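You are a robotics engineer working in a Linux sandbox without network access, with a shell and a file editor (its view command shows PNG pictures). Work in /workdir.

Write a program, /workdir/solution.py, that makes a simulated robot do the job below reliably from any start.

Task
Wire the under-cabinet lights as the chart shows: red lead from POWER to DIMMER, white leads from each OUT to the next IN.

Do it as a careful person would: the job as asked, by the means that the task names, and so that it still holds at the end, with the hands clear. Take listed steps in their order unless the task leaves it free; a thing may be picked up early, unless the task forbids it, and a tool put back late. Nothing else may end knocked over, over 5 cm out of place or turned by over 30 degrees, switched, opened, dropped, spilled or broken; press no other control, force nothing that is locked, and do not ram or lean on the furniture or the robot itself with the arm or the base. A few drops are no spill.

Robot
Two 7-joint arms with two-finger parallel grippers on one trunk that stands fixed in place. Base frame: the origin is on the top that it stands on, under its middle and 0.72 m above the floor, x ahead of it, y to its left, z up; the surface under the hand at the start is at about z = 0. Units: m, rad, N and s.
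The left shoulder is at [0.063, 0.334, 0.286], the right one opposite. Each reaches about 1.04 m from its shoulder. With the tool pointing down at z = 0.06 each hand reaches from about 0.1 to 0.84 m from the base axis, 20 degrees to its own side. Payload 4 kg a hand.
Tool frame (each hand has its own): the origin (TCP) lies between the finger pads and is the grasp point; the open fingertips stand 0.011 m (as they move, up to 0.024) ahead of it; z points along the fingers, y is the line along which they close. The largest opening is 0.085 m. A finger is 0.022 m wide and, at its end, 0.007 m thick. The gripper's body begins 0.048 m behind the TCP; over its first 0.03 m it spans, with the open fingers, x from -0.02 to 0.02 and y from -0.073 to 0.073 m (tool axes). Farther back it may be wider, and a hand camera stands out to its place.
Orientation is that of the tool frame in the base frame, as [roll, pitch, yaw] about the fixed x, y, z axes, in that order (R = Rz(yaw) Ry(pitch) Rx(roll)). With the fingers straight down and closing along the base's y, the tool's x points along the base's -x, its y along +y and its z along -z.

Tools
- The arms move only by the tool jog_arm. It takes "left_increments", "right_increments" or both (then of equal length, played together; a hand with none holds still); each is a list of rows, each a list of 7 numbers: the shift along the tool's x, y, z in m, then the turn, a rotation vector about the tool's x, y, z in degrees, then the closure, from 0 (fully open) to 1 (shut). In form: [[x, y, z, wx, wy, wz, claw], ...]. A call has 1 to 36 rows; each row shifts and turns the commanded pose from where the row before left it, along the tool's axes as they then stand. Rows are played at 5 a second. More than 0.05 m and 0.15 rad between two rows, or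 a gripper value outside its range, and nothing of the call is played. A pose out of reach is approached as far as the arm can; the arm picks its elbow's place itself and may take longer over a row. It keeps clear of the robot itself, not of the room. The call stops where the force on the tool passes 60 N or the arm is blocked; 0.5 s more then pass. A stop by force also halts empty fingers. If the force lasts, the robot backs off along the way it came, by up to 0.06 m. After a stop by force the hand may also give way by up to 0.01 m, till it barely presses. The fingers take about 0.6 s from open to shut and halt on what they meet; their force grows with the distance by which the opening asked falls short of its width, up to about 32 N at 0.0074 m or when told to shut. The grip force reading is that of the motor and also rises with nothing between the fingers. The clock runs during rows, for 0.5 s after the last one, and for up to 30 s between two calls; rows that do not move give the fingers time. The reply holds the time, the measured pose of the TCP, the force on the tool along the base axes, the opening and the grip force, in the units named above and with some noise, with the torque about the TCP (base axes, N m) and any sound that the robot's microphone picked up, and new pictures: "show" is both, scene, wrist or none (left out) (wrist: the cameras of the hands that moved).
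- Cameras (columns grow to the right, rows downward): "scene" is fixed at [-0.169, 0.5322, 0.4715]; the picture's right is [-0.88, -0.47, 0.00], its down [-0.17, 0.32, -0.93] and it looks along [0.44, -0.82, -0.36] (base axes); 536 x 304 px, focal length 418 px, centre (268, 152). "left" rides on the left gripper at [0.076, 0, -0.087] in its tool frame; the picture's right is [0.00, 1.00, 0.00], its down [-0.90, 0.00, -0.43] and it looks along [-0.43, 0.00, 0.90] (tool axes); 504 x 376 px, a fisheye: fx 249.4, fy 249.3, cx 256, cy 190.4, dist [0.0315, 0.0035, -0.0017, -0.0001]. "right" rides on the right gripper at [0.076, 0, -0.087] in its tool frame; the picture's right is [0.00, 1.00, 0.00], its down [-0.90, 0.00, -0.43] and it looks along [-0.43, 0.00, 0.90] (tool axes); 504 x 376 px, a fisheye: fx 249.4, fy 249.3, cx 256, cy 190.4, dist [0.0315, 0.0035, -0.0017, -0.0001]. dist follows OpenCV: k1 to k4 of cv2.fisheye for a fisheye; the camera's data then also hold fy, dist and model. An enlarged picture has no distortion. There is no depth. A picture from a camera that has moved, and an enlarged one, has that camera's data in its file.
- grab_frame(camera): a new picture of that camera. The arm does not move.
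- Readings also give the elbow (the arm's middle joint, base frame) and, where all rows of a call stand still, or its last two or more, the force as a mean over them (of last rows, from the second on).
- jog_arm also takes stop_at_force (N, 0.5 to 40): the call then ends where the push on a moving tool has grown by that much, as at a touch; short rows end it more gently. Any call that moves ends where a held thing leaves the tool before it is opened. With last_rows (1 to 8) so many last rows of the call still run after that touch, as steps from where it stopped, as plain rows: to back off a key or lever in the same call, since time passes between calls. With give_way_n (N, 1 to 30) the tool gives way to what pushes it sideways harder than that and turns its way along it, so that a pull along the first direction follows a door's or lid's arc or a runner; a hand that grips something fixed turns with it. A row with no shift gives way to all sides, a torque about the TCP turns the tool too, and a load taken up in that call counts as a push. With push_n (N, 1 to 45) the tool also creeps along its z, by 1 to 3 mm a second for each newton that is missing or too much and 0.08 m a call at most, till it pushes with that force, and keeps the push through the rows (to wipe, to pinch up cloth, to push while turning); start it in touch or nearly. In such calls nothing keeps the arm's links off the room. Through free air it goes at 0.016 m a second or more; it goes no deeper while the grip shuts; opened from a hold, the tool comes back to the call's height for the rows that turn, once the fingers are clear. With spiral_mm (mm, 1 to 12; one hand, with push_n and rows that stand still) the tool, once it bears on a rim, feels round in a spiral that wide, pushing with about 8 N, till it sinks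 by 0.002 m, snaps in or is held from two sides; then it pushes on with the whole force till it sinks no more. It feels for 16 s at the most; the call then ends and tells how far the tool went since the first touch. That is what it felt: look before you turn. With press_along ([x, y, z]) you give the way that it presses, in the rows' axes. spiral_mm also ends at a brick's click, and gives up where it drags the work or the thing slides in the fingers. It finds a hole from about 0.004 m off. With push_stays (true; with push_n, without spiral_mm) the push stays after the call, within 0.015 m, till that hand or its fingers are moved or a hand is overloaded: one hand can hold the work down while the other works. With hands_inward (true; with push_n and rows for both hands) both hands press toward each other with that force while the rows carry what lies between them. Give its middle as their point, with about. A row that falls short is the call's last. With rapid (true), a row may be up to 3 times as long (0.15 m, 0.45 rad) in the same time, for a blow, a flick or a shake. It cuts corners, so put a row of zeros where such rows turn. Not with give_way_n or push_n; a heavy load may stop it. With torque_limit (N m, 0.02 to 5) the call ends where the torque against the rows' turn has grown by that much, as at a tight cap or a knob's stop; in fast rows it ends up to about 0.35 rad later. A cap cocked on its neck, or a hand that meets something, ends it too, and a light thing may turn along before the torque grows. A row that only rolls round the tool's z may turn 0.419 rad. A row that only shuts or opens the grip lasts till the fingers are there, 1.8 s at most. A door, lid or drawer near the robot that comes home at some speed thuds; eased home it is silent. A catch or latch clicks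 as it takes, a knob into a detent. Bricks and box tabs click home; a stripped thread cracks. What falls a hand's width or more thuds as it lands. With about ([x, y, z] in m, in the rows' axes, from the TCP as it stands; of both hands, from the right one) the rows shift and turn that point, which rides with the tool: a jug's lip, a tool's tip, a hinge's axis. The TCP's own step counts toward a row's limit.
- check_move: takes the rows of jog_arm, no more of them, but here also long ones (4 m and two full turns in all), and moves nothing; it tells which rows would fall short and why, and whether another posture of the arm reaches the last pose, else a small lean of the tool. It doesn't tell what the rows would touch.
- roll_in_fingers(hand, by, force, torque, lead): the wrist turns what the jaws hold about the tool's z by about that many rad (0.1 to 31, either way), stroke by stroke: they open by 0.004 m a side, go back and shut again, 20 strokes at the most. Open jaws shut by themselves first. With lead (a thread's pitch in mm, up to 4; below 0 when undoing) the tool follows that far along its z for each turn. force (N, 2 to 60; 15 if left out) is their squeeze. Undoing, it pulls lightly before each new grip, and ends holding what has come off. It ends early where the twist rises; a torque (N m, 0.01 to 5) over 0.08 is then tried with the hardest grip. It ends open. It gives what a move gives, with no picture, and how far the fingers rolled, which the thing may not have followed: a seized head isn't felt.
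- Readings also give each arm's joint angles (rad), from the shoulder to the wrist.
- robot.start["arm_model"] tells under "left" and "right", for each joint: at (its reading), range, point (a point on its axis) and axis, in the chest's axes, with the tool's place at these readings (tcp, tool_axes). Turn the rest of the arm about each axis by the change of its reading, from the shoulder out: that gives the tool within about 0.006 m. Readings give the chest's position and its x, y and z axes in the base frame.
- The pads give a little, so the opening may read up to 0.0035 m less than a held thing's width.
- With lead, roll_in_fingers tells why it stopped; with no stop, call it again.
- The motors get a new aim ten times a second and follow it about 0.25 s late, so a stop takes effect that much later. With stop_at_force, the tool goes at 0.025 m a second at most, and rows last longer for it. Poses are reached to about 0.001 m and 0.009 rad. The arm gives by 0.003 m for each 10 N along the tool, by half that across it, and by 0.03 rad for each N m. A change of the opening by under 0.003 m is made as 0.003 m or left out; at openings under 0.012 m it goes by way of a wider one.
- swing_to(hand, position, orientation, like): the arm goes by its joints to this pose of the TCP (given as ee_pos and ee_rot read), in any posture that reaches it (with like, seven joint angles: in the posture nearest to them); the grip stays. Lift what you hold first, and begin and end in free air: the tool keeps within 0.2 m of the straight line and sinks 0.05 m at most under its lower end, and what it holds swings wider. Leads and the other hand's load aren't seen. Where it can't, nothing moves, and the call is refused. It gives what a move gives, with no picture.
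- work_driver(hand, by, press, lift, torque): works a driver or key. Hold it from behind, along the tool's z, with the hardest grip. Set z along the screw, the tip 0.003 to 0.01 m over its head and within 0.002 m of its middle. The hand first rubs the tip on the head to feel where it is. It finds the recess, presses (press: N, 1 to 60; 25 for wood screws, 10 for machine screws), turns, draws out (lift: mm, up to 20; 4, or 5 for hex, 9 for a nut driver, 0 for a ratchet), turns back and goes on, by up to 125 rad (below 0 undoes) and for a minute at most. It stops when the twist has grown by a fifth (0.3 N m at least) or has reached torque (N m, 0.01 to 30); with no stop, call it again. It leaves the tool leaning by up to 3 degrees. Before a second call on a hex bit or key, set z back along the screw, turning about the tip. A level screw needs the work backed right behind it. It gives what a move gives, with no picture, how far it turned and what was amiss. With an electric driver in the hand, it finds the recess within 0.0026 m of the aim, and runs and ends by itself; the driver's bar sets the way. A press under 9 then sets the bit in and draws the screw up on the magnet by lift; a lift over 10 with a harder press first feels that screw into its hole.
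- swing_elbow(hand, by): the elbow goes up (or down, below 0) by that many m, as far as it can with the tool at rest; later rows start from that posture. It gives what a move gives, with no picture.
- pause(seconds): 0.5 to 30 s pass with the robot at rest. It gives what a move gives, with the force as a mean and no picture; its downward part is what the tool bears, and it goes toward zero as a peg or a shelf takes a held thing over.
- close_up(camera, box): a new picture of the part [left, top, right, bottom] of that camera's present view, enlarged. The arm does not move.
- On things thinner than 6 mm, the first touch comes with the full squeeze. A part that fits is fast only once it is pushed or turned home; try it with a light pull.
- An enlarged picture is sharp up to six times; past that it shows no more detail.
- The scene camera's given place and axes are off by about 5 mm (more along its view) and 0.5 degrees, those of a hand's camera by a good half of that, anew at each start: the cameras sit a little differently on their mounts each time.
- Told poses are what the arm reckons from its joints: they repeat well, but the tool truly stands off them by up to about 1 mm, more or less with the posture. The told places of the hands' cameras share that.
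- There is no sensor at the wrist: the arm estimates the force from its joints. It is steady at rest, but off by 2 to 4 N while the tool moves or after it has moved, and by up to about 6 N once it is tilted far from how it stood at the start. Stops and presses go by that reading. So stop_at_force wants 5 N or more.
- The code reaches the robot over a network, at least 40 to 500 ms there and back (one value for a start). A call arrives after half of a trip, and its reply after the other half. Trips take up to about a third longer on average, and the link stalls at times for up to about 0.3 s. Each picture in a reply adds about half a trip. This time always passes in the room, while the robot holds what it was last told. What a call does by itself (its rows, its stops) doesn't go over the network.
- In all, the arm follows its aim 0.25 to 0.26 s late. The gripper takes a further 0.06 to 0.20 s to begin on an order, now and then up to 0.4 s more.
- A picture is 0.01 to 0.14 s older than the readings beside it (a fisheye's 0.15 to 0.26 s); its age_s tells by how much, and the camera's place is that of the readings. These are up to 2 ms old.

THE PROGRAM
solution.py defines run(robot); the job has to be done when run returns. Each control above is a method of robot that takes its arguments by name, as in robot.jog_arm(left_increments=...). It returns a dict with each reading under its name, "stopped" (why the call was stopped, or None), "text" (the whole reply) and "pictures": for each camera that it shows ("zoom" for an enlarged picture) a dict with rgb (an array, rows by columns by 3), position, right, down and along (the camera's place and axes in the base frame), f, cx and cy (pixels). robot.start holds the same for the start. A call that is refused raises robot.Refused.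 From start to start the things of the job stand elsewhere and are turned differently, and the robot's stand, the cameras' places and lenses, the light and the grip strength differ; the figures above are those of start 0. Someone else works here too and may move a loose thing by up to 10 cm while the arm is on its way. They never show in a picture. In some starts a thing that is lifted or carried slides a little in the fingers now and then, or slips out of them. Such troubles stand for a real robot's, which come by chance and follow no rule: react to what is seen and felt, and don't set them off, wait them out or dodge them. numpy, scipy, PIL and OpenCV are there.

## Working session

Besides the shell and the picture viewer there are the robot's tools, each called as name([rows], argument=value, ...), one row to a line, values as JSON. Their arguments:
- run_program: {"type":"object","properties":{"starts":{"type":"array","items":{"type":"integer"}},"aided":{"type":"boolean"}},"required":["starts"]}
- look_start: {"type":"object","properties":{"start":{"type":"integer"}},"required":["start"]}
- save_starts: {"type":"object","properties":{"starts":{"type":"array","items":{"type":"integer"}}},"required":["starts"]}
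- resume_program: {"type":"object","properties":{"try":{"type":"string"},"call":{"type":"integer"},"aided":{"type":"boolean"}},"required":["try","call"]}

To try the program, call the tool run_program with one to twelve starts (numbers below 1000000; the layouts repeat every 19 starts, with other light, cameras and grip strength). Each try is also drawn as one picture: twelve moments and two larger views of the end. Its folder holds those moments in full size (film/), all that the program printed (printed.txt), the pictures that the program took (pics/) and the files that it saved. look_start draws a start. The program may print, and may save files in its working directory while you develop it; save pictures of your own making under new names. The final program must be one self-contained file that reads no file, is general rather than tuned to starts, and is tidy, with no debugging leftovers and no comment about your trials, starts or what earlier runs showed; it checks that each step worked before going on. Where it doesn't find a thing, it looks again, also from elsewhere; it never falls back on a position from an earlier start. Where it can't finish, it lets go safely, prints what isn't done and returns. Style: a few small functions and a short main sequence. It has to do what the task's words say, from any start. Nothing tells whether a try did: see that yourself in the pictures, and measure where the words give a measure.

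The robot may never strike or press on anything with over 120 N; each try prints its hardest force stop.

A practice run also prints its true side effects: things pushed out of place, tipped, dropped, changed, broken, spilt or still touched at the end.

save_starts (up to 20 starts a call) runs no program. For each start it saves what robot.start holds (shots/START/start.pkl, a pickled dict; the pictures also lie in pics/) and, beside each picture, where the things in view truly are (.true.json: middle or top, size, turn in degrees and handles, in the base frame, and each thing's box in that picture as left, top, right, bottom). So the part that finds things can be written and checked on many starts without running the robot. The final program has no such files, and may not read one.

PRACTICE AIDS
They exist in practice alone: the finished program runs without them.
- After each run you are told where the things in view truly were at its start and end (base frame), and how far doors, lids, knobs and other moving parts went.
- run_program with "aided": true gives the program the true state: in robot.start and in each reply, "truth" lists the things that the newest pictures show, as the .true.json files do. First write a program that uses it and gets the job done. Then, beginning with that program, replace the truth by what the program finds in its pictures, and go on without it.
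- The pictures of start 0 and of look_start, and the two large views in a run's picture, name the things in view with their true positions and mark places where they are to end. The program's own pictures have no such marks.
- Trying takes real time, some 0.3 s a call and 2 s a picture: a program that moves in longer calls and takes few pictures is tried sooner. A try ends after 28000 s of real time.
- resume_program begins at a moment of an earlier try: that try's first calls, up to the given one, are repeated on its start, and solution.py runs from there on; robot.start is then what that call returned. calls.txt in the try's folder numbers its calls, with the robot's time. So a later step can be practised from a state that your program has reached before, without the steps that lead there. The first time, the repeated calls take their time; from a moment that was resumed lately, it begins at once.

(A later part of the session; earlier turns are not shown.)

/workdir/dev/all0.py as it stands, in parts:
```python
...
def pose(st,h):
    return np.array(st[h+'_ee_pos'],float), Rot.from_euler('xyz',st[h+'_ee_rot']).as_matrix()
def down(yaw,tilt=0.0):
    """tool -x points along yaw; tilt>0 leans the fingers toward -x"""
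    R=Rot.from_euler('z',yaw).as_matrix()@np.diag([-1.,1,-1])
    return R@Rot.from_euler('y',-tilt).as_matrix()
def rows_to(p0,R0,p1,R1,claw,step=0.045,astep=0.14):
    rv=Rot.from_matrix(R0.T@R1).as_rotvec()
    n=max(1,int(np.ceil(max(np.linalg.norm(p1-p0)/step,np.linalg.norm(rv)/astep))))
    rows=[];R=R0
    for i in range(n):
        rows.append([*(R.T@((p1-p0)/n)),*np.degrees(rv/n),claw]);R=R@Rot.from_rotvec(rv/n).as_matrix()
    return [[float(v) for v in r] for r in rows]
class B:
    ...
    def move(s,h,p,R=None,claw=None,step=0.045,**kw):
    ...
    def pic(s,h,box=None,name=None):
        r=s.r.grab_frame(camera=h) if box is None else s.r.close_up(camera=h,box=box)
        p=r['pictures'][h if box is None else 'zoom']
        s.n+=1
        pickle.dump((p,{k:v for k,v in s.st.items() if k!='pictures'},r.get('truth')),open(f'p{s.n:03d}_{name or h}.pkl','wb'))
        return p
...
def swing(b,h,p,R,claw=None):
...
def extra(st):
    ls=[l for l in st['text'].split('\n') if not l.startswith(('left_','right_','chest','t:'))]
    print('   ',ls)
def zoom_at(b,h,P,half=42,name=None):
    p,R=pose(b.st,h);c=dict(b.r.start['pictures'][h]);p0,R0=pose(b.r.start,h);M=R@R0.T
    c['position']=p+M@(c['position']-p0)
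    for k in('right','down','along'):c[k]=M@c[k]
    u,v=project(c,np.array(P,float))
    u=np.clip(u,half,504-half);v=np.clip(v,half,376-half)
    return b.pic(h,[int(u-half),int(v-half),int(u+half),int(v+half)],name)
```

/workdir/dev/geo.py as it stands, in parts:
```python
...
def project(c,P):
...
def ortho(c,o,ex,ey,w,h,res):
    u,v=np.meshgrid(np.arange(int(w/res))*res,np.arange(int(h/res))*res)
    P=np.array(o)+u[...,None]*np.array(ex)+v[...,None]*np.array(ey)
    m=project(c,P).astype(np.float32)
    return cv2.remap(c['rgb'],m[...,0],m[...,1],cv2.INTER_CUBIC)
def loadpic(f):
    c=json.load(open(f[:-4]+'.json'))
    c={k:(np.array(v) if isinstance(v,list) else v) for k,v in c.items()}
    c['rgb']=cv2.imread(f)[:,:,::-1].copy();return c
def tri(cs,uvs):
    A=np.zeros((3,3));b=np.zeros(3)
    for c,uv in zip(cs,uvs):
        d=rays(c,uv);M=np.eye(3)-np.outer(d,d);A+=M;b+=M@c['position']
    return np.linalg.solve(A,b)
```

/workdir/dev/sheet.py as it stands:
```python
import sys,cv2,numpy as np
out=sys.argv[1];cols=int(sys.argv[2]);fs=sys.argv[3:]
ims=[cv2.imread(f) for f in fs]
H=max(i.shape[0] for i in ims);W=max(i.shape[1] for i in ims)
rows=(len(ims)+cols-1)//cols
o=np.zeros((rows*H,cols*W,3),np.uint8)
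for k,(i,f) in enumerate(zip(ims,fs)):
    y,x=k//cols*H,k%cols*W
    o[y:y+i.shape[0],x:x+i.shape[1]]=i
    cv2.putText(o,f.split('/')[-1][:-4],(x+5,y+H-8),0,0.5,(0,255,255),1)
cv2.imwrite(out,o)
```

View /workdir/dev/s.png

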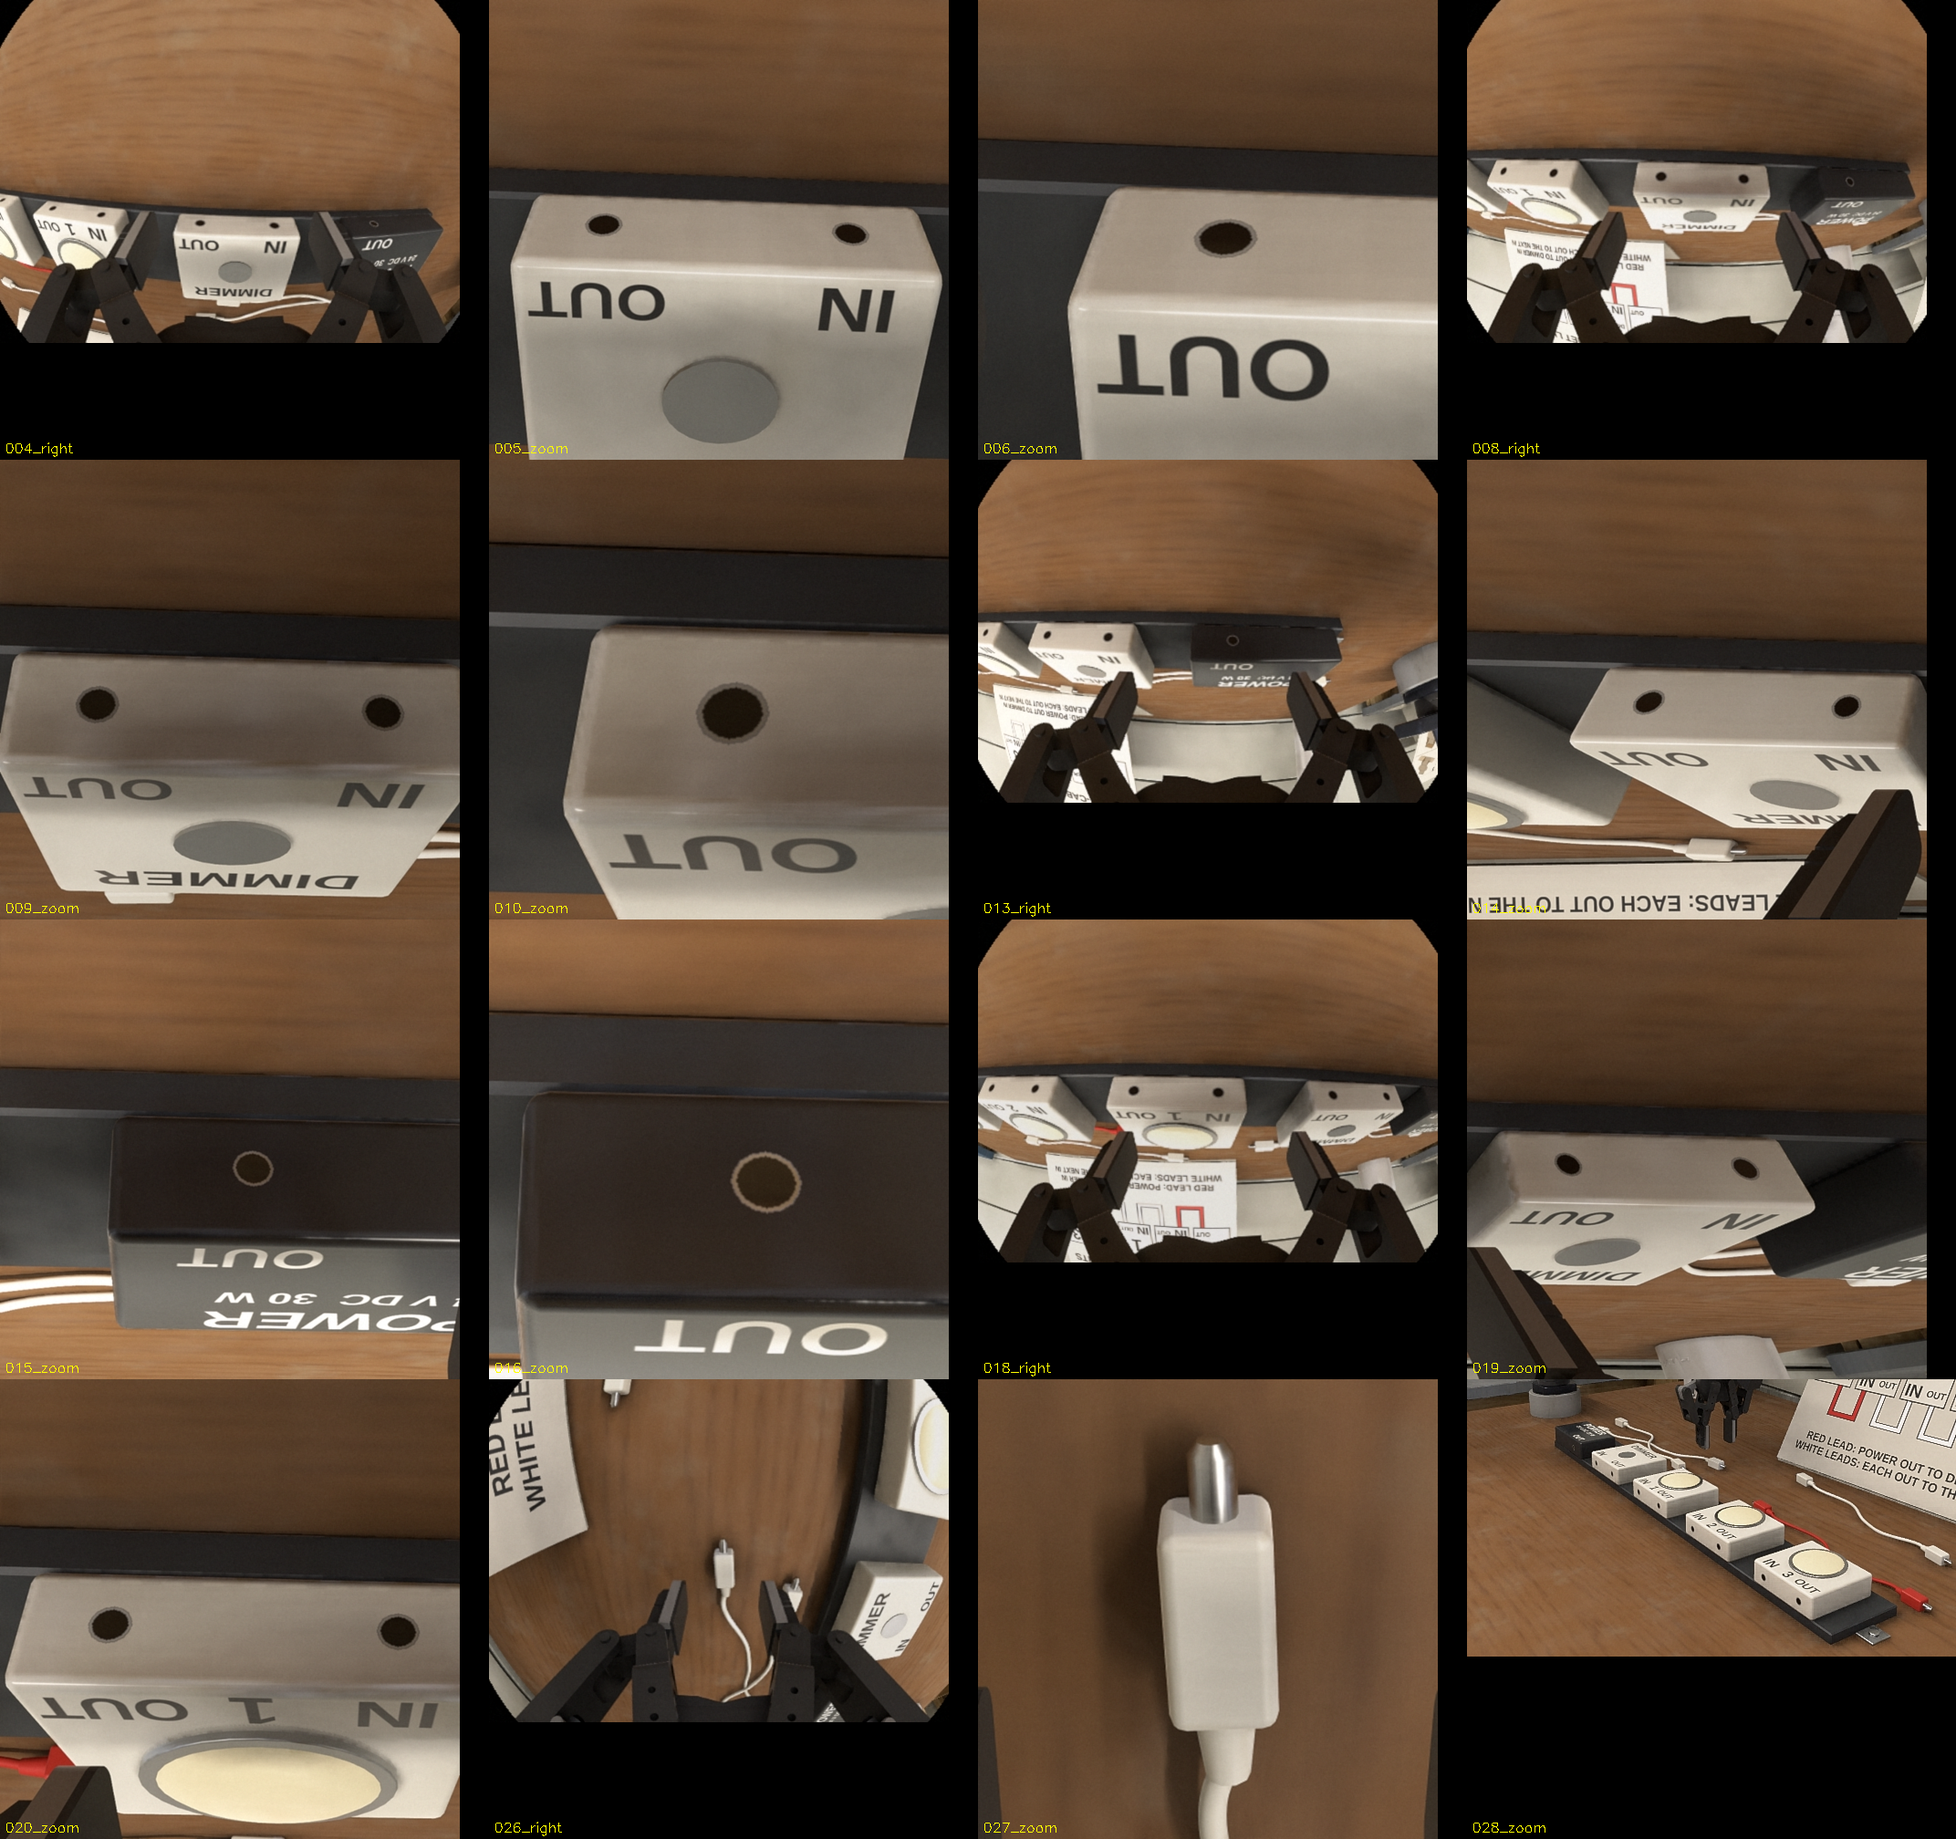

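```bash
cd /workdir; cat > dev/t4.py <<'E'
import sys;sys.path.insert(0,'dev')
from geo import *
np.set_printoptions(precision=4,suppress=True,linewidth=150)
r='runs/004_start12/pics/'
k=2144/1988
def blob(name,u,v):
    c=loadpic(r+name+'.png');u=u*k%536;v=v*k%504
    g=c['rgb'].mean(2);u=int(u);v=int(v);w=45
    sub=g[max(v-w,0):v+w,max(u-w,0):u+w];m=(sub<(np.percentile(sub,70)+g[v,u])/2).astype(np.uint8)
    n,l,st,ce=cv2.connectedComponentsWithStats(m);i=l[v-max(v-w,0),u-max(u-w,0)]
    return c,ce[i]+[max(u-w,0),max(v-w,0)],st[i,2]
def pt(name,u,v): return loadpic(r+name+'.png'),np.array([u*k%536,v*k%504]),0
F={'dOUT':[blob('005_zoom',613,228),blob('006_zoom',1246,242),blob('009_zoom',98,716),blob('010_zoom',744,724),blob('014_zoom',1675,713),blob('019_zoom',1594,1183)],
'dIN':[blob('005_zoom',864,237),blob('009_zoom',389,724),blob('014_zoom',1876,718),blob('019_zoom',1773,1187)],
'knob':[pt('005_zoom',732,407),pt('009_zoom',236,856),pt('014_zoom',1823,807),pt('019_zoom',1623,1273)],
'ctopOUT':[pt('005_zoom',519,269),pt('006_zoom',1085,307),pt('010_zoom',573,820),pt('014_zoom',1596,752)],
}
for n,L in F.items():
    P=tri([l[0] for l in L],[l[1] for l in L]);print(n,P,[(project(l[0],P)-l[1]).round(1).tolist() for l in L],[round(l[2]/l[0]['f']*((P-l[0]['position'])@l[0]['along']),4) for l in L])
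    F[n]=P
a=F['dOUT']-F['dIN'];a[2]=0;print(np.linalg.norm(a),np.degrees(np.arctan2(a[1],a[0])));a/=np.linalg.norm(a);nrm=np.cross([0,0,1],a)
o=(F['dOUT']+F['dIN'])/2;o[2]=0
out=[]
for f in ['004_right','005_zoom','009_zoom','015_zoom','016_zoom','020_zoom']:
    c=loadpic(r+f+'.png');im=ortho(c,o-0.21*a+[0,0,0.05],a,[0,0,-1],0.4,0.055,0.00025)
    for x in range(0,1600,40):cv2.line(im,(x,0),(x,6),(0,255,0))
    for y in range(0,220,40):cv2.line(im,(0,y),(1600,y),(0,255,0))
    cv2.line(im,(840,0),(840,220),(0,255,0))
    out.append(im)
cv2.imwrite('dev/s.png',np.vstack(out)[:,:,::-1])
E
python3 dev/t4.py
```

```text
dOUT [ 0.4352 -0.1065  0.0256] [[0.4, -2.6], [-0.2, -3.8], [0.5, 0.5], [0.1, 2.2], [1.3, 2.0], [-1.6, 0.2]] [np.float64(0.0068), np.float64(0.0069), np.float64(0.007), np.float64(0.007), np.float64(0.0074), np.float64(0.007)]
dIN [ 0.3812 -0.1044  0.0259] [[-0.4, -3.8], [0.6, 0.6], [0.9, 1.9], [-1.6, 0.4]] [np.float64(0.007), np.float64(0.0069), np.float64(0.0072), np.float64(0.0071)]
knob [ 0.4099 -0.0688  0.0393] [[-0.3, -4.9], [-0.2, 1.3], [1.2, 2.8], [-1.0, -0.7]] [np.float64(0.0), np.float64(0.0), np.float64(0.0), np.float64(0.0)]
ctopOUT [ 0.4532 -0.1044  0.0362] [[0.0, -2.8], [-0.5, 0.5], [-1.8, 0.3], [2.0, 1.5]] [np.float64(0.0), np.float64(0.0), np.float64(0.0), np.float64(0.0)]
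0.05402552417093089 -2.2721800253858007
```

View /workdir/dev/s.png

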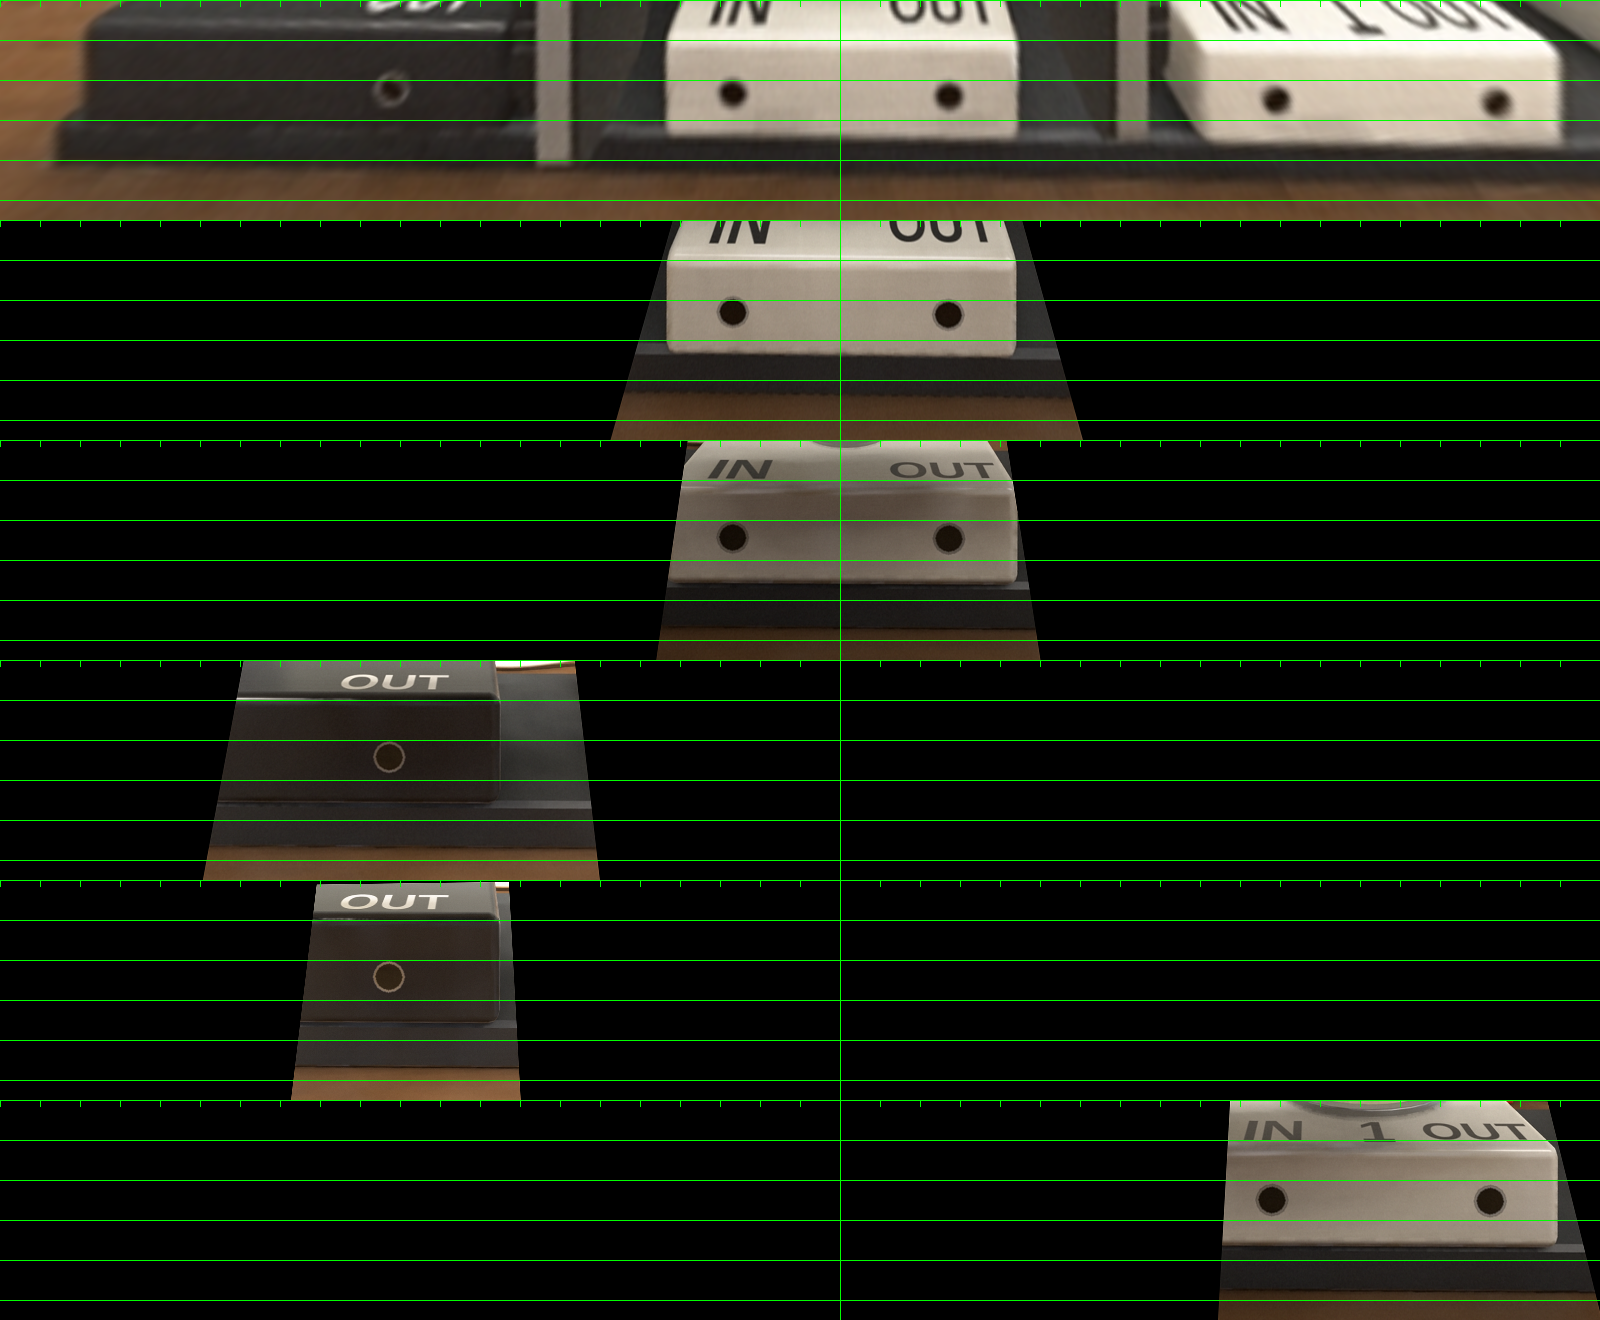

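```bash
cd /workdir; cat dev/all0.py > solution.py; cat >> solution.py <<'E'
def scene(b,P,half=60):
    c=b.r.start['pictures']['scene'];u,v=project(c,np.array(P,float));w=half*536/304
    u=np.clip(u,w,536-w);v=np.clip(v,half,304-half)
    b.r.close_up(camera='scene',box=[int(u-w),int(v-half),int(u+w),int(v+half)])
def still(b,h,claw,n=1,**kw):
    b.claw[h]=claw;b.st=b.r.jog_arm(**{h+'_increments':[[0,0,0,0,0,0,claw]]*n},**kw)
    print('still',b.st[h+'_ee_pos'],b.st[h+'_width'],b.st[h+'_gripper_force'],b.st[h+'_wrist_force'],b.st['t']);extra(b.st)
def run(robot):
    b=B(robot);h='right'
    swing(b,h,[0.448,0.07,0.2],down(np.pi));extra(b.st)
    b.move(h,[0.448,0.07,0.06],down(np.pi),claw=0.6)
    b.move(h,[0.447,0.07,0.026],down(np.pi))
    b.pic(h);zoom_at(b,h,[0.448,0.07,0.007]);scene(b,[0.448,0.07,0.02],26)
    still(b,h,1.0)
    zoom_at(b,h,[0.448,0.07,0.007]);scene(b,[0.448,0.07,0.02],26)
    b.move(h,[0.447,0.0,0.12],down(np.pi));scene(b,[0.4,0.0,0.12],70)
    b.move(h,[0.40,-0.05,0.30],down(np.pi));scene(b,[0.4,0.0,0.2],100);b.pic(h)
    yaw=np.radians(90-2.27);n=np.array([np.cos(yaw),np.sin(yaw),0]);S=np.array([0.4352,-0.1065,0.025]);up=np.array([0,0,0.0195])
    R=down(yaw+np.pi)
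    b.move(h,S-0.04*n+[0,0,0.28],R);scene(b,[0.4,-0.1,0.2],100)
    b.move(h,S-0.04*n+[0,0,0.15],R);scene(b,[0.4,-0.1,0.1],70)
    b.move(h,S-0.033*n+up,R);scene(b,[0.4,-0.1,0.05],60);scene(b,S,26);b.pic(h);zoom_at(b,h,S-0.02*n,50)
    b.move(h,S-0.010*n+up,R,step=0.002,stop_at_force=6);extra(b.st)
    scene(b,S,26);zoom_at(b,h,S-0.02*n,50)
    still(b,h,1.0,3,push_n=25,spiral_mm=4,press_along=[1,0,0])
    scene(b,S,26);zoom_at(b,h,S-0.02*n,50)
    p,_=pose(b.st,h);print('rel',(p-S)@n,(p-S)@np.cross([0,0,1],n),p[2]-S[2])
    still(b,h,0.6)
    b.move(h,p+[0,0,0.15],R);b.pic(h);scene(b,S,60)
E
```

```text
(no output)
```

run_program(starts=[12])

```text
start 12: the program ran to its end; ended at 38 s after 33 calls; force stops 0; side effects: none; picture: runs/005_start12/film.png
truly, at the start (base frame, m): red lead middle [0.754, 0.005, 0.003]; red plug middle [0.622, 0.017, 0.007], turned 54.0 degrees; red plug middle [0.885, -0.006, 0.007], turned 70.0 degrees; white lead middle [0.29, 0.045, 0.005]; white plug middle [0.163, 0.06, 0.007], turned -26.0 degrees; white plug middle [0.418, 0.019, 0.007], turned 0.0 degrees; white lead middle [0.318, 0.043, 0.003]; white plug middle [0.191, 0.005, 0.007], turned -156.0 degrees; white plug middle [0.448, 0.07, 0.007], turned -156.0 degrees; white lead middle [0.71, 0.112, 0.003]; white plug middle [0.58, 0.134, 0.007], turned 59.0 degrees; white plug middle [0.84, 0.091, 0.007], turned 42.0 degrees; wiring chart middle [0.68, 0.28, 0.133], turned 4.0 degrees
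truly, at the end (base frame, m): red lead middle [0.754, 0.005, 0.003]; red plug middle [0.622, 0.017, 0.007], turned 54.0 degrees; red plug middle [0.885, -0.006, 0.007], turned 70.0 degrees; white lead middle [0.288, 0.004, 0.011]; white plug middle [0.167, 0.049, 0.007], turned -43.0 degrees; white plug middle [0.414, 0.011, 0.008], turned 15.0 degrees; white lead middle [0.435, -0.233, 0.029]; white plug middle [0.422, -0.222, 0.007], turned -173.0 degrees; white plug middle [0.436, -0.119, 0.026], turned 63.0 degrees; white lead middle [0.71, 0.112, 0.003]; white plug middle [0.58, 0.134, 0.007], turned 59.0 degrees; white plug middle [0.84, 0.091, 0.007], turned 42.0 degrees; wiring chart middle [0.68, 0.28, 0.133], turned 4.0 degrees
swing right [0.448 0.07  0.2  ] want [ 7.990e-01  6.700e-01  1.000e-03  1.246e+00 -0.000e+00  1.226e+00
 -7.980e-01] got [0.812, 0.668, 0.026, 1.248, -0.019, 1.222, -0.782] [0.4478, 0.0704, 0.1998] None dt 10.2
    []
move right [0.448 0.07  0.06 ] -> [0.4482 0.0692 0.0606] None [-0.5, 1.5, 0.4] 0.0345 t 11.7
move right [0.447 0.07  0.026] -> [0.4468 0.0702 0.0266] None [-0.7, 0.5, 0.1] 0.0345 t 12.6
still [0.4469, 0.0701, 0.0254] 0.0132 35.0 [-0.6, 0.5, -0.2] 14.6
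    ["right joints allow a turn about the tool's z of: [2.967, -4.538]"]
move right [0.447 0.    0.12 ] -> [ 4.462e-01 -3.000e-04  1.207e-01] None [-0.5, 0.8, 0.0] 0.0132 t 16.5
move right [ 0.4  -0.05  0.3 ] -> [ 0.4009 -0.0489  0.299 ] None [0.3, 0.4, 0.3] 0.0132 t 19.1
move right [ 0.4336 -0.1465  0.305 ] -> [ 0.4332 -0.1465  0.3048] None [-0.4, 0.3, -0.4] 0.0132 t 22.5
move right [ 0.4336 -0.1465  0.175 ] -> [ 0.4338 -0.1462  0.1756] None [-0.2, 0.0, -0.1] 0.0132 t 24.7
move right [ 0.4339 -0.1395  0.0445] -> [ 0.4337 -0.1401  0.0443] None [-0.6, 0.2, 2.1] 0.0132 t 26.2
move right [ 0.4348 -0.1165  0.0445] -> [ 0.4348 -0.1277  0.044 ] stopped in row 8 (right hand): the force on the tool changed by as much as was asked; the commanded pose now lies on the row's line, as far along as the tool got [0.6, 0.9, 0.5] 0.0129 t 29.5
    ["right joints allow a turn about the tool's z of: [5.061, -3.142]", "stopped in row 8 (right hand): the force on the tool changed by as much as was asked; the commanded pose now lies on the row's line, as far along as the tool got"]
still [0.4356, -0.1177, 0.0445] 0.0129 34.6 [0.4, 0.2, 0.1] 33.9
    ["right joints allow a turn about the tool's z of: [5.061, -3.142]", 'the right tool went since the first touch: [0.0007, 0.0071, 0.0005]', 'heard: snap', 'stopped in row 3 (right hand): it sank and bears again, or is held from two sides; the commanded pose is now the measured one']
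rel -0.011175367592321982 -0.0008433025414877121 0.019499999999999997
still [0.4355, -0.1176, 0.0444] 0.0339 0.0 [-1.2, 1.0, 0.5] 35.7
    ["right joints allow a turn about the tool's z of: [5.061, -3.142]"]
move right [ 0.4356 -0.1177  0.1945] -> [ 0.4356 -0.1174  0.1953] None [-0.8, 1.4, -0.2] 0.0339 t 37.3
```

```bash
cd /workdir; python3 dev/sheet.py dev/s.png 4 $(ls runs/005_start12/pics/*.png | grep -v 000_)
```

```text
(no output)
```

View /workdir/dev/s.png

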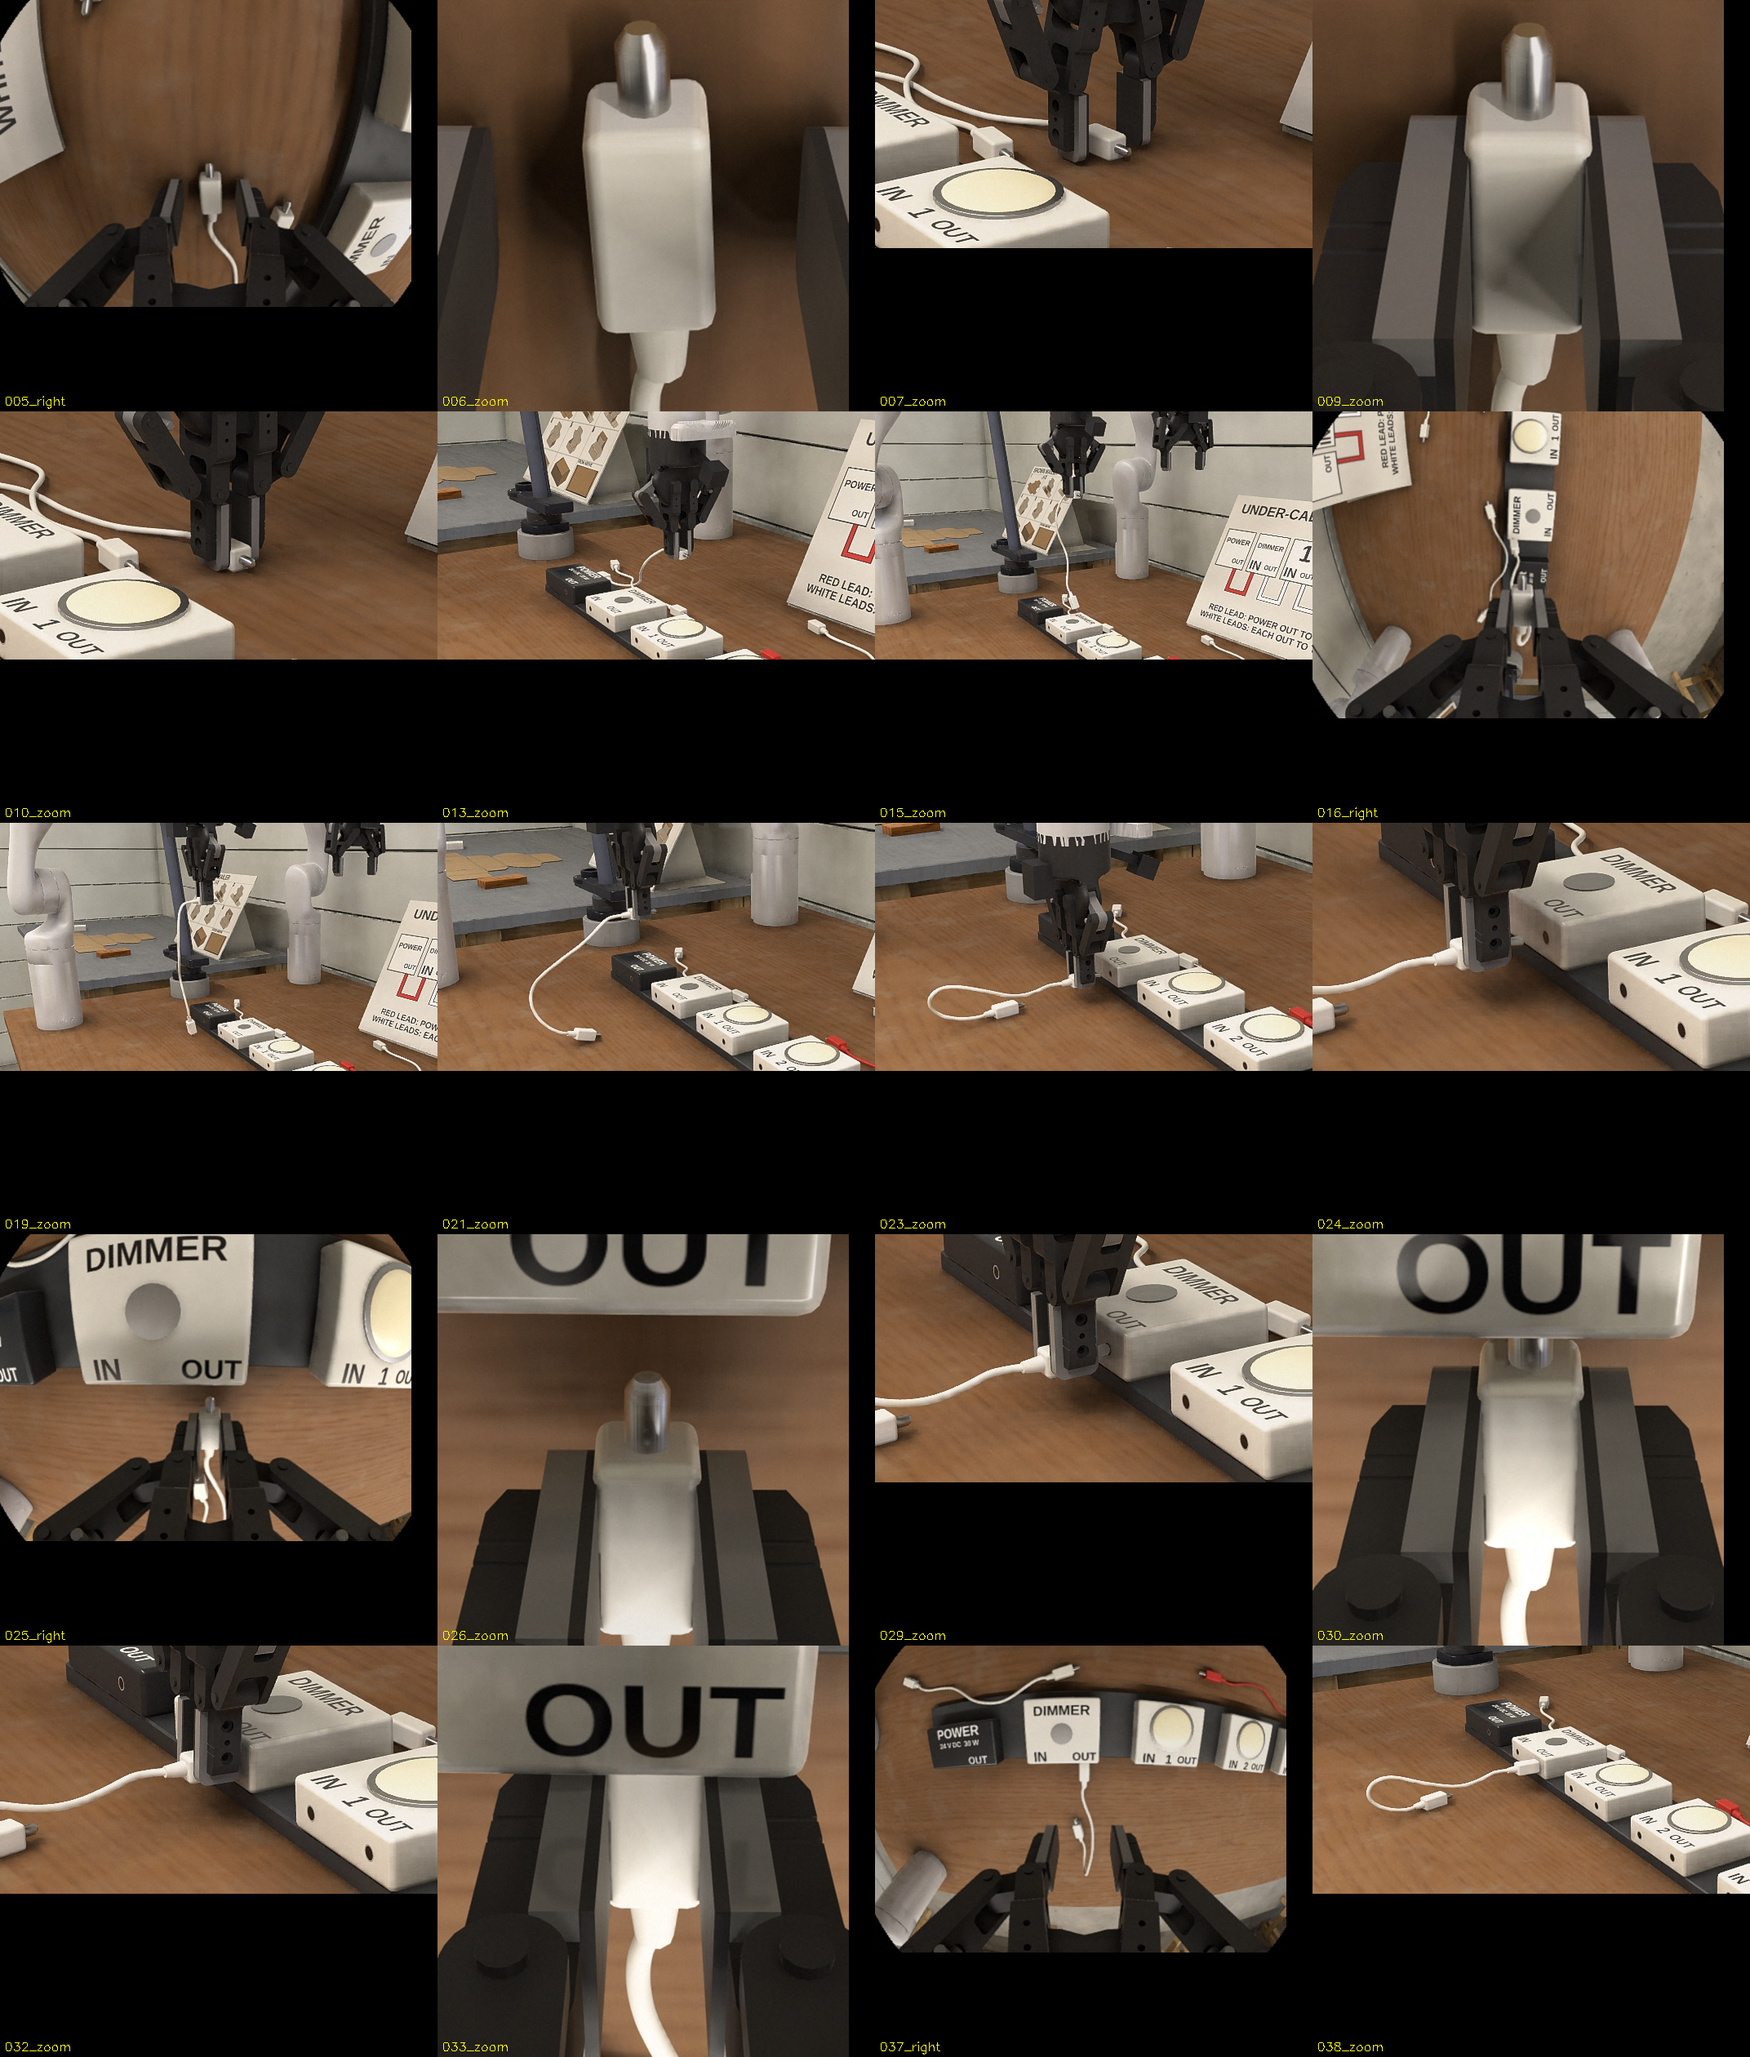

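```bash
cd /workdir; cat dev/all0.py > solution.py; cat >> solution.py <<'E'
def both(b,goal):
    rows={}
    for h,(p,R) in goal.items():
        rows[h]=rows_to(*pose(b.st,h),p,R,0.0)
    n=max(map(len,rows.values()))
    b.st=b.r.jog_arm(**{h+'_increments':r+[[0]*7]*(n-len(r)) for h,r in rows.items()});extra(b.st)
def run(robot):
    b=B(robot);H=('left','right')
    both(b,{h:(np.r_[pose(b.st,h)[0][:2],0.38],down(0)) for h in H})
    for h in H:b.pic(h)
    R=down(0,-0.45)
    both(b,{h:(pose(b.st,h)[0]+[0,0,0.31]+0.31*R[:,2],R) for h in H})
    for h in H:b.pic(h);print(b.st[h+'_joint angles'])
E
```

```text
(no output)
```

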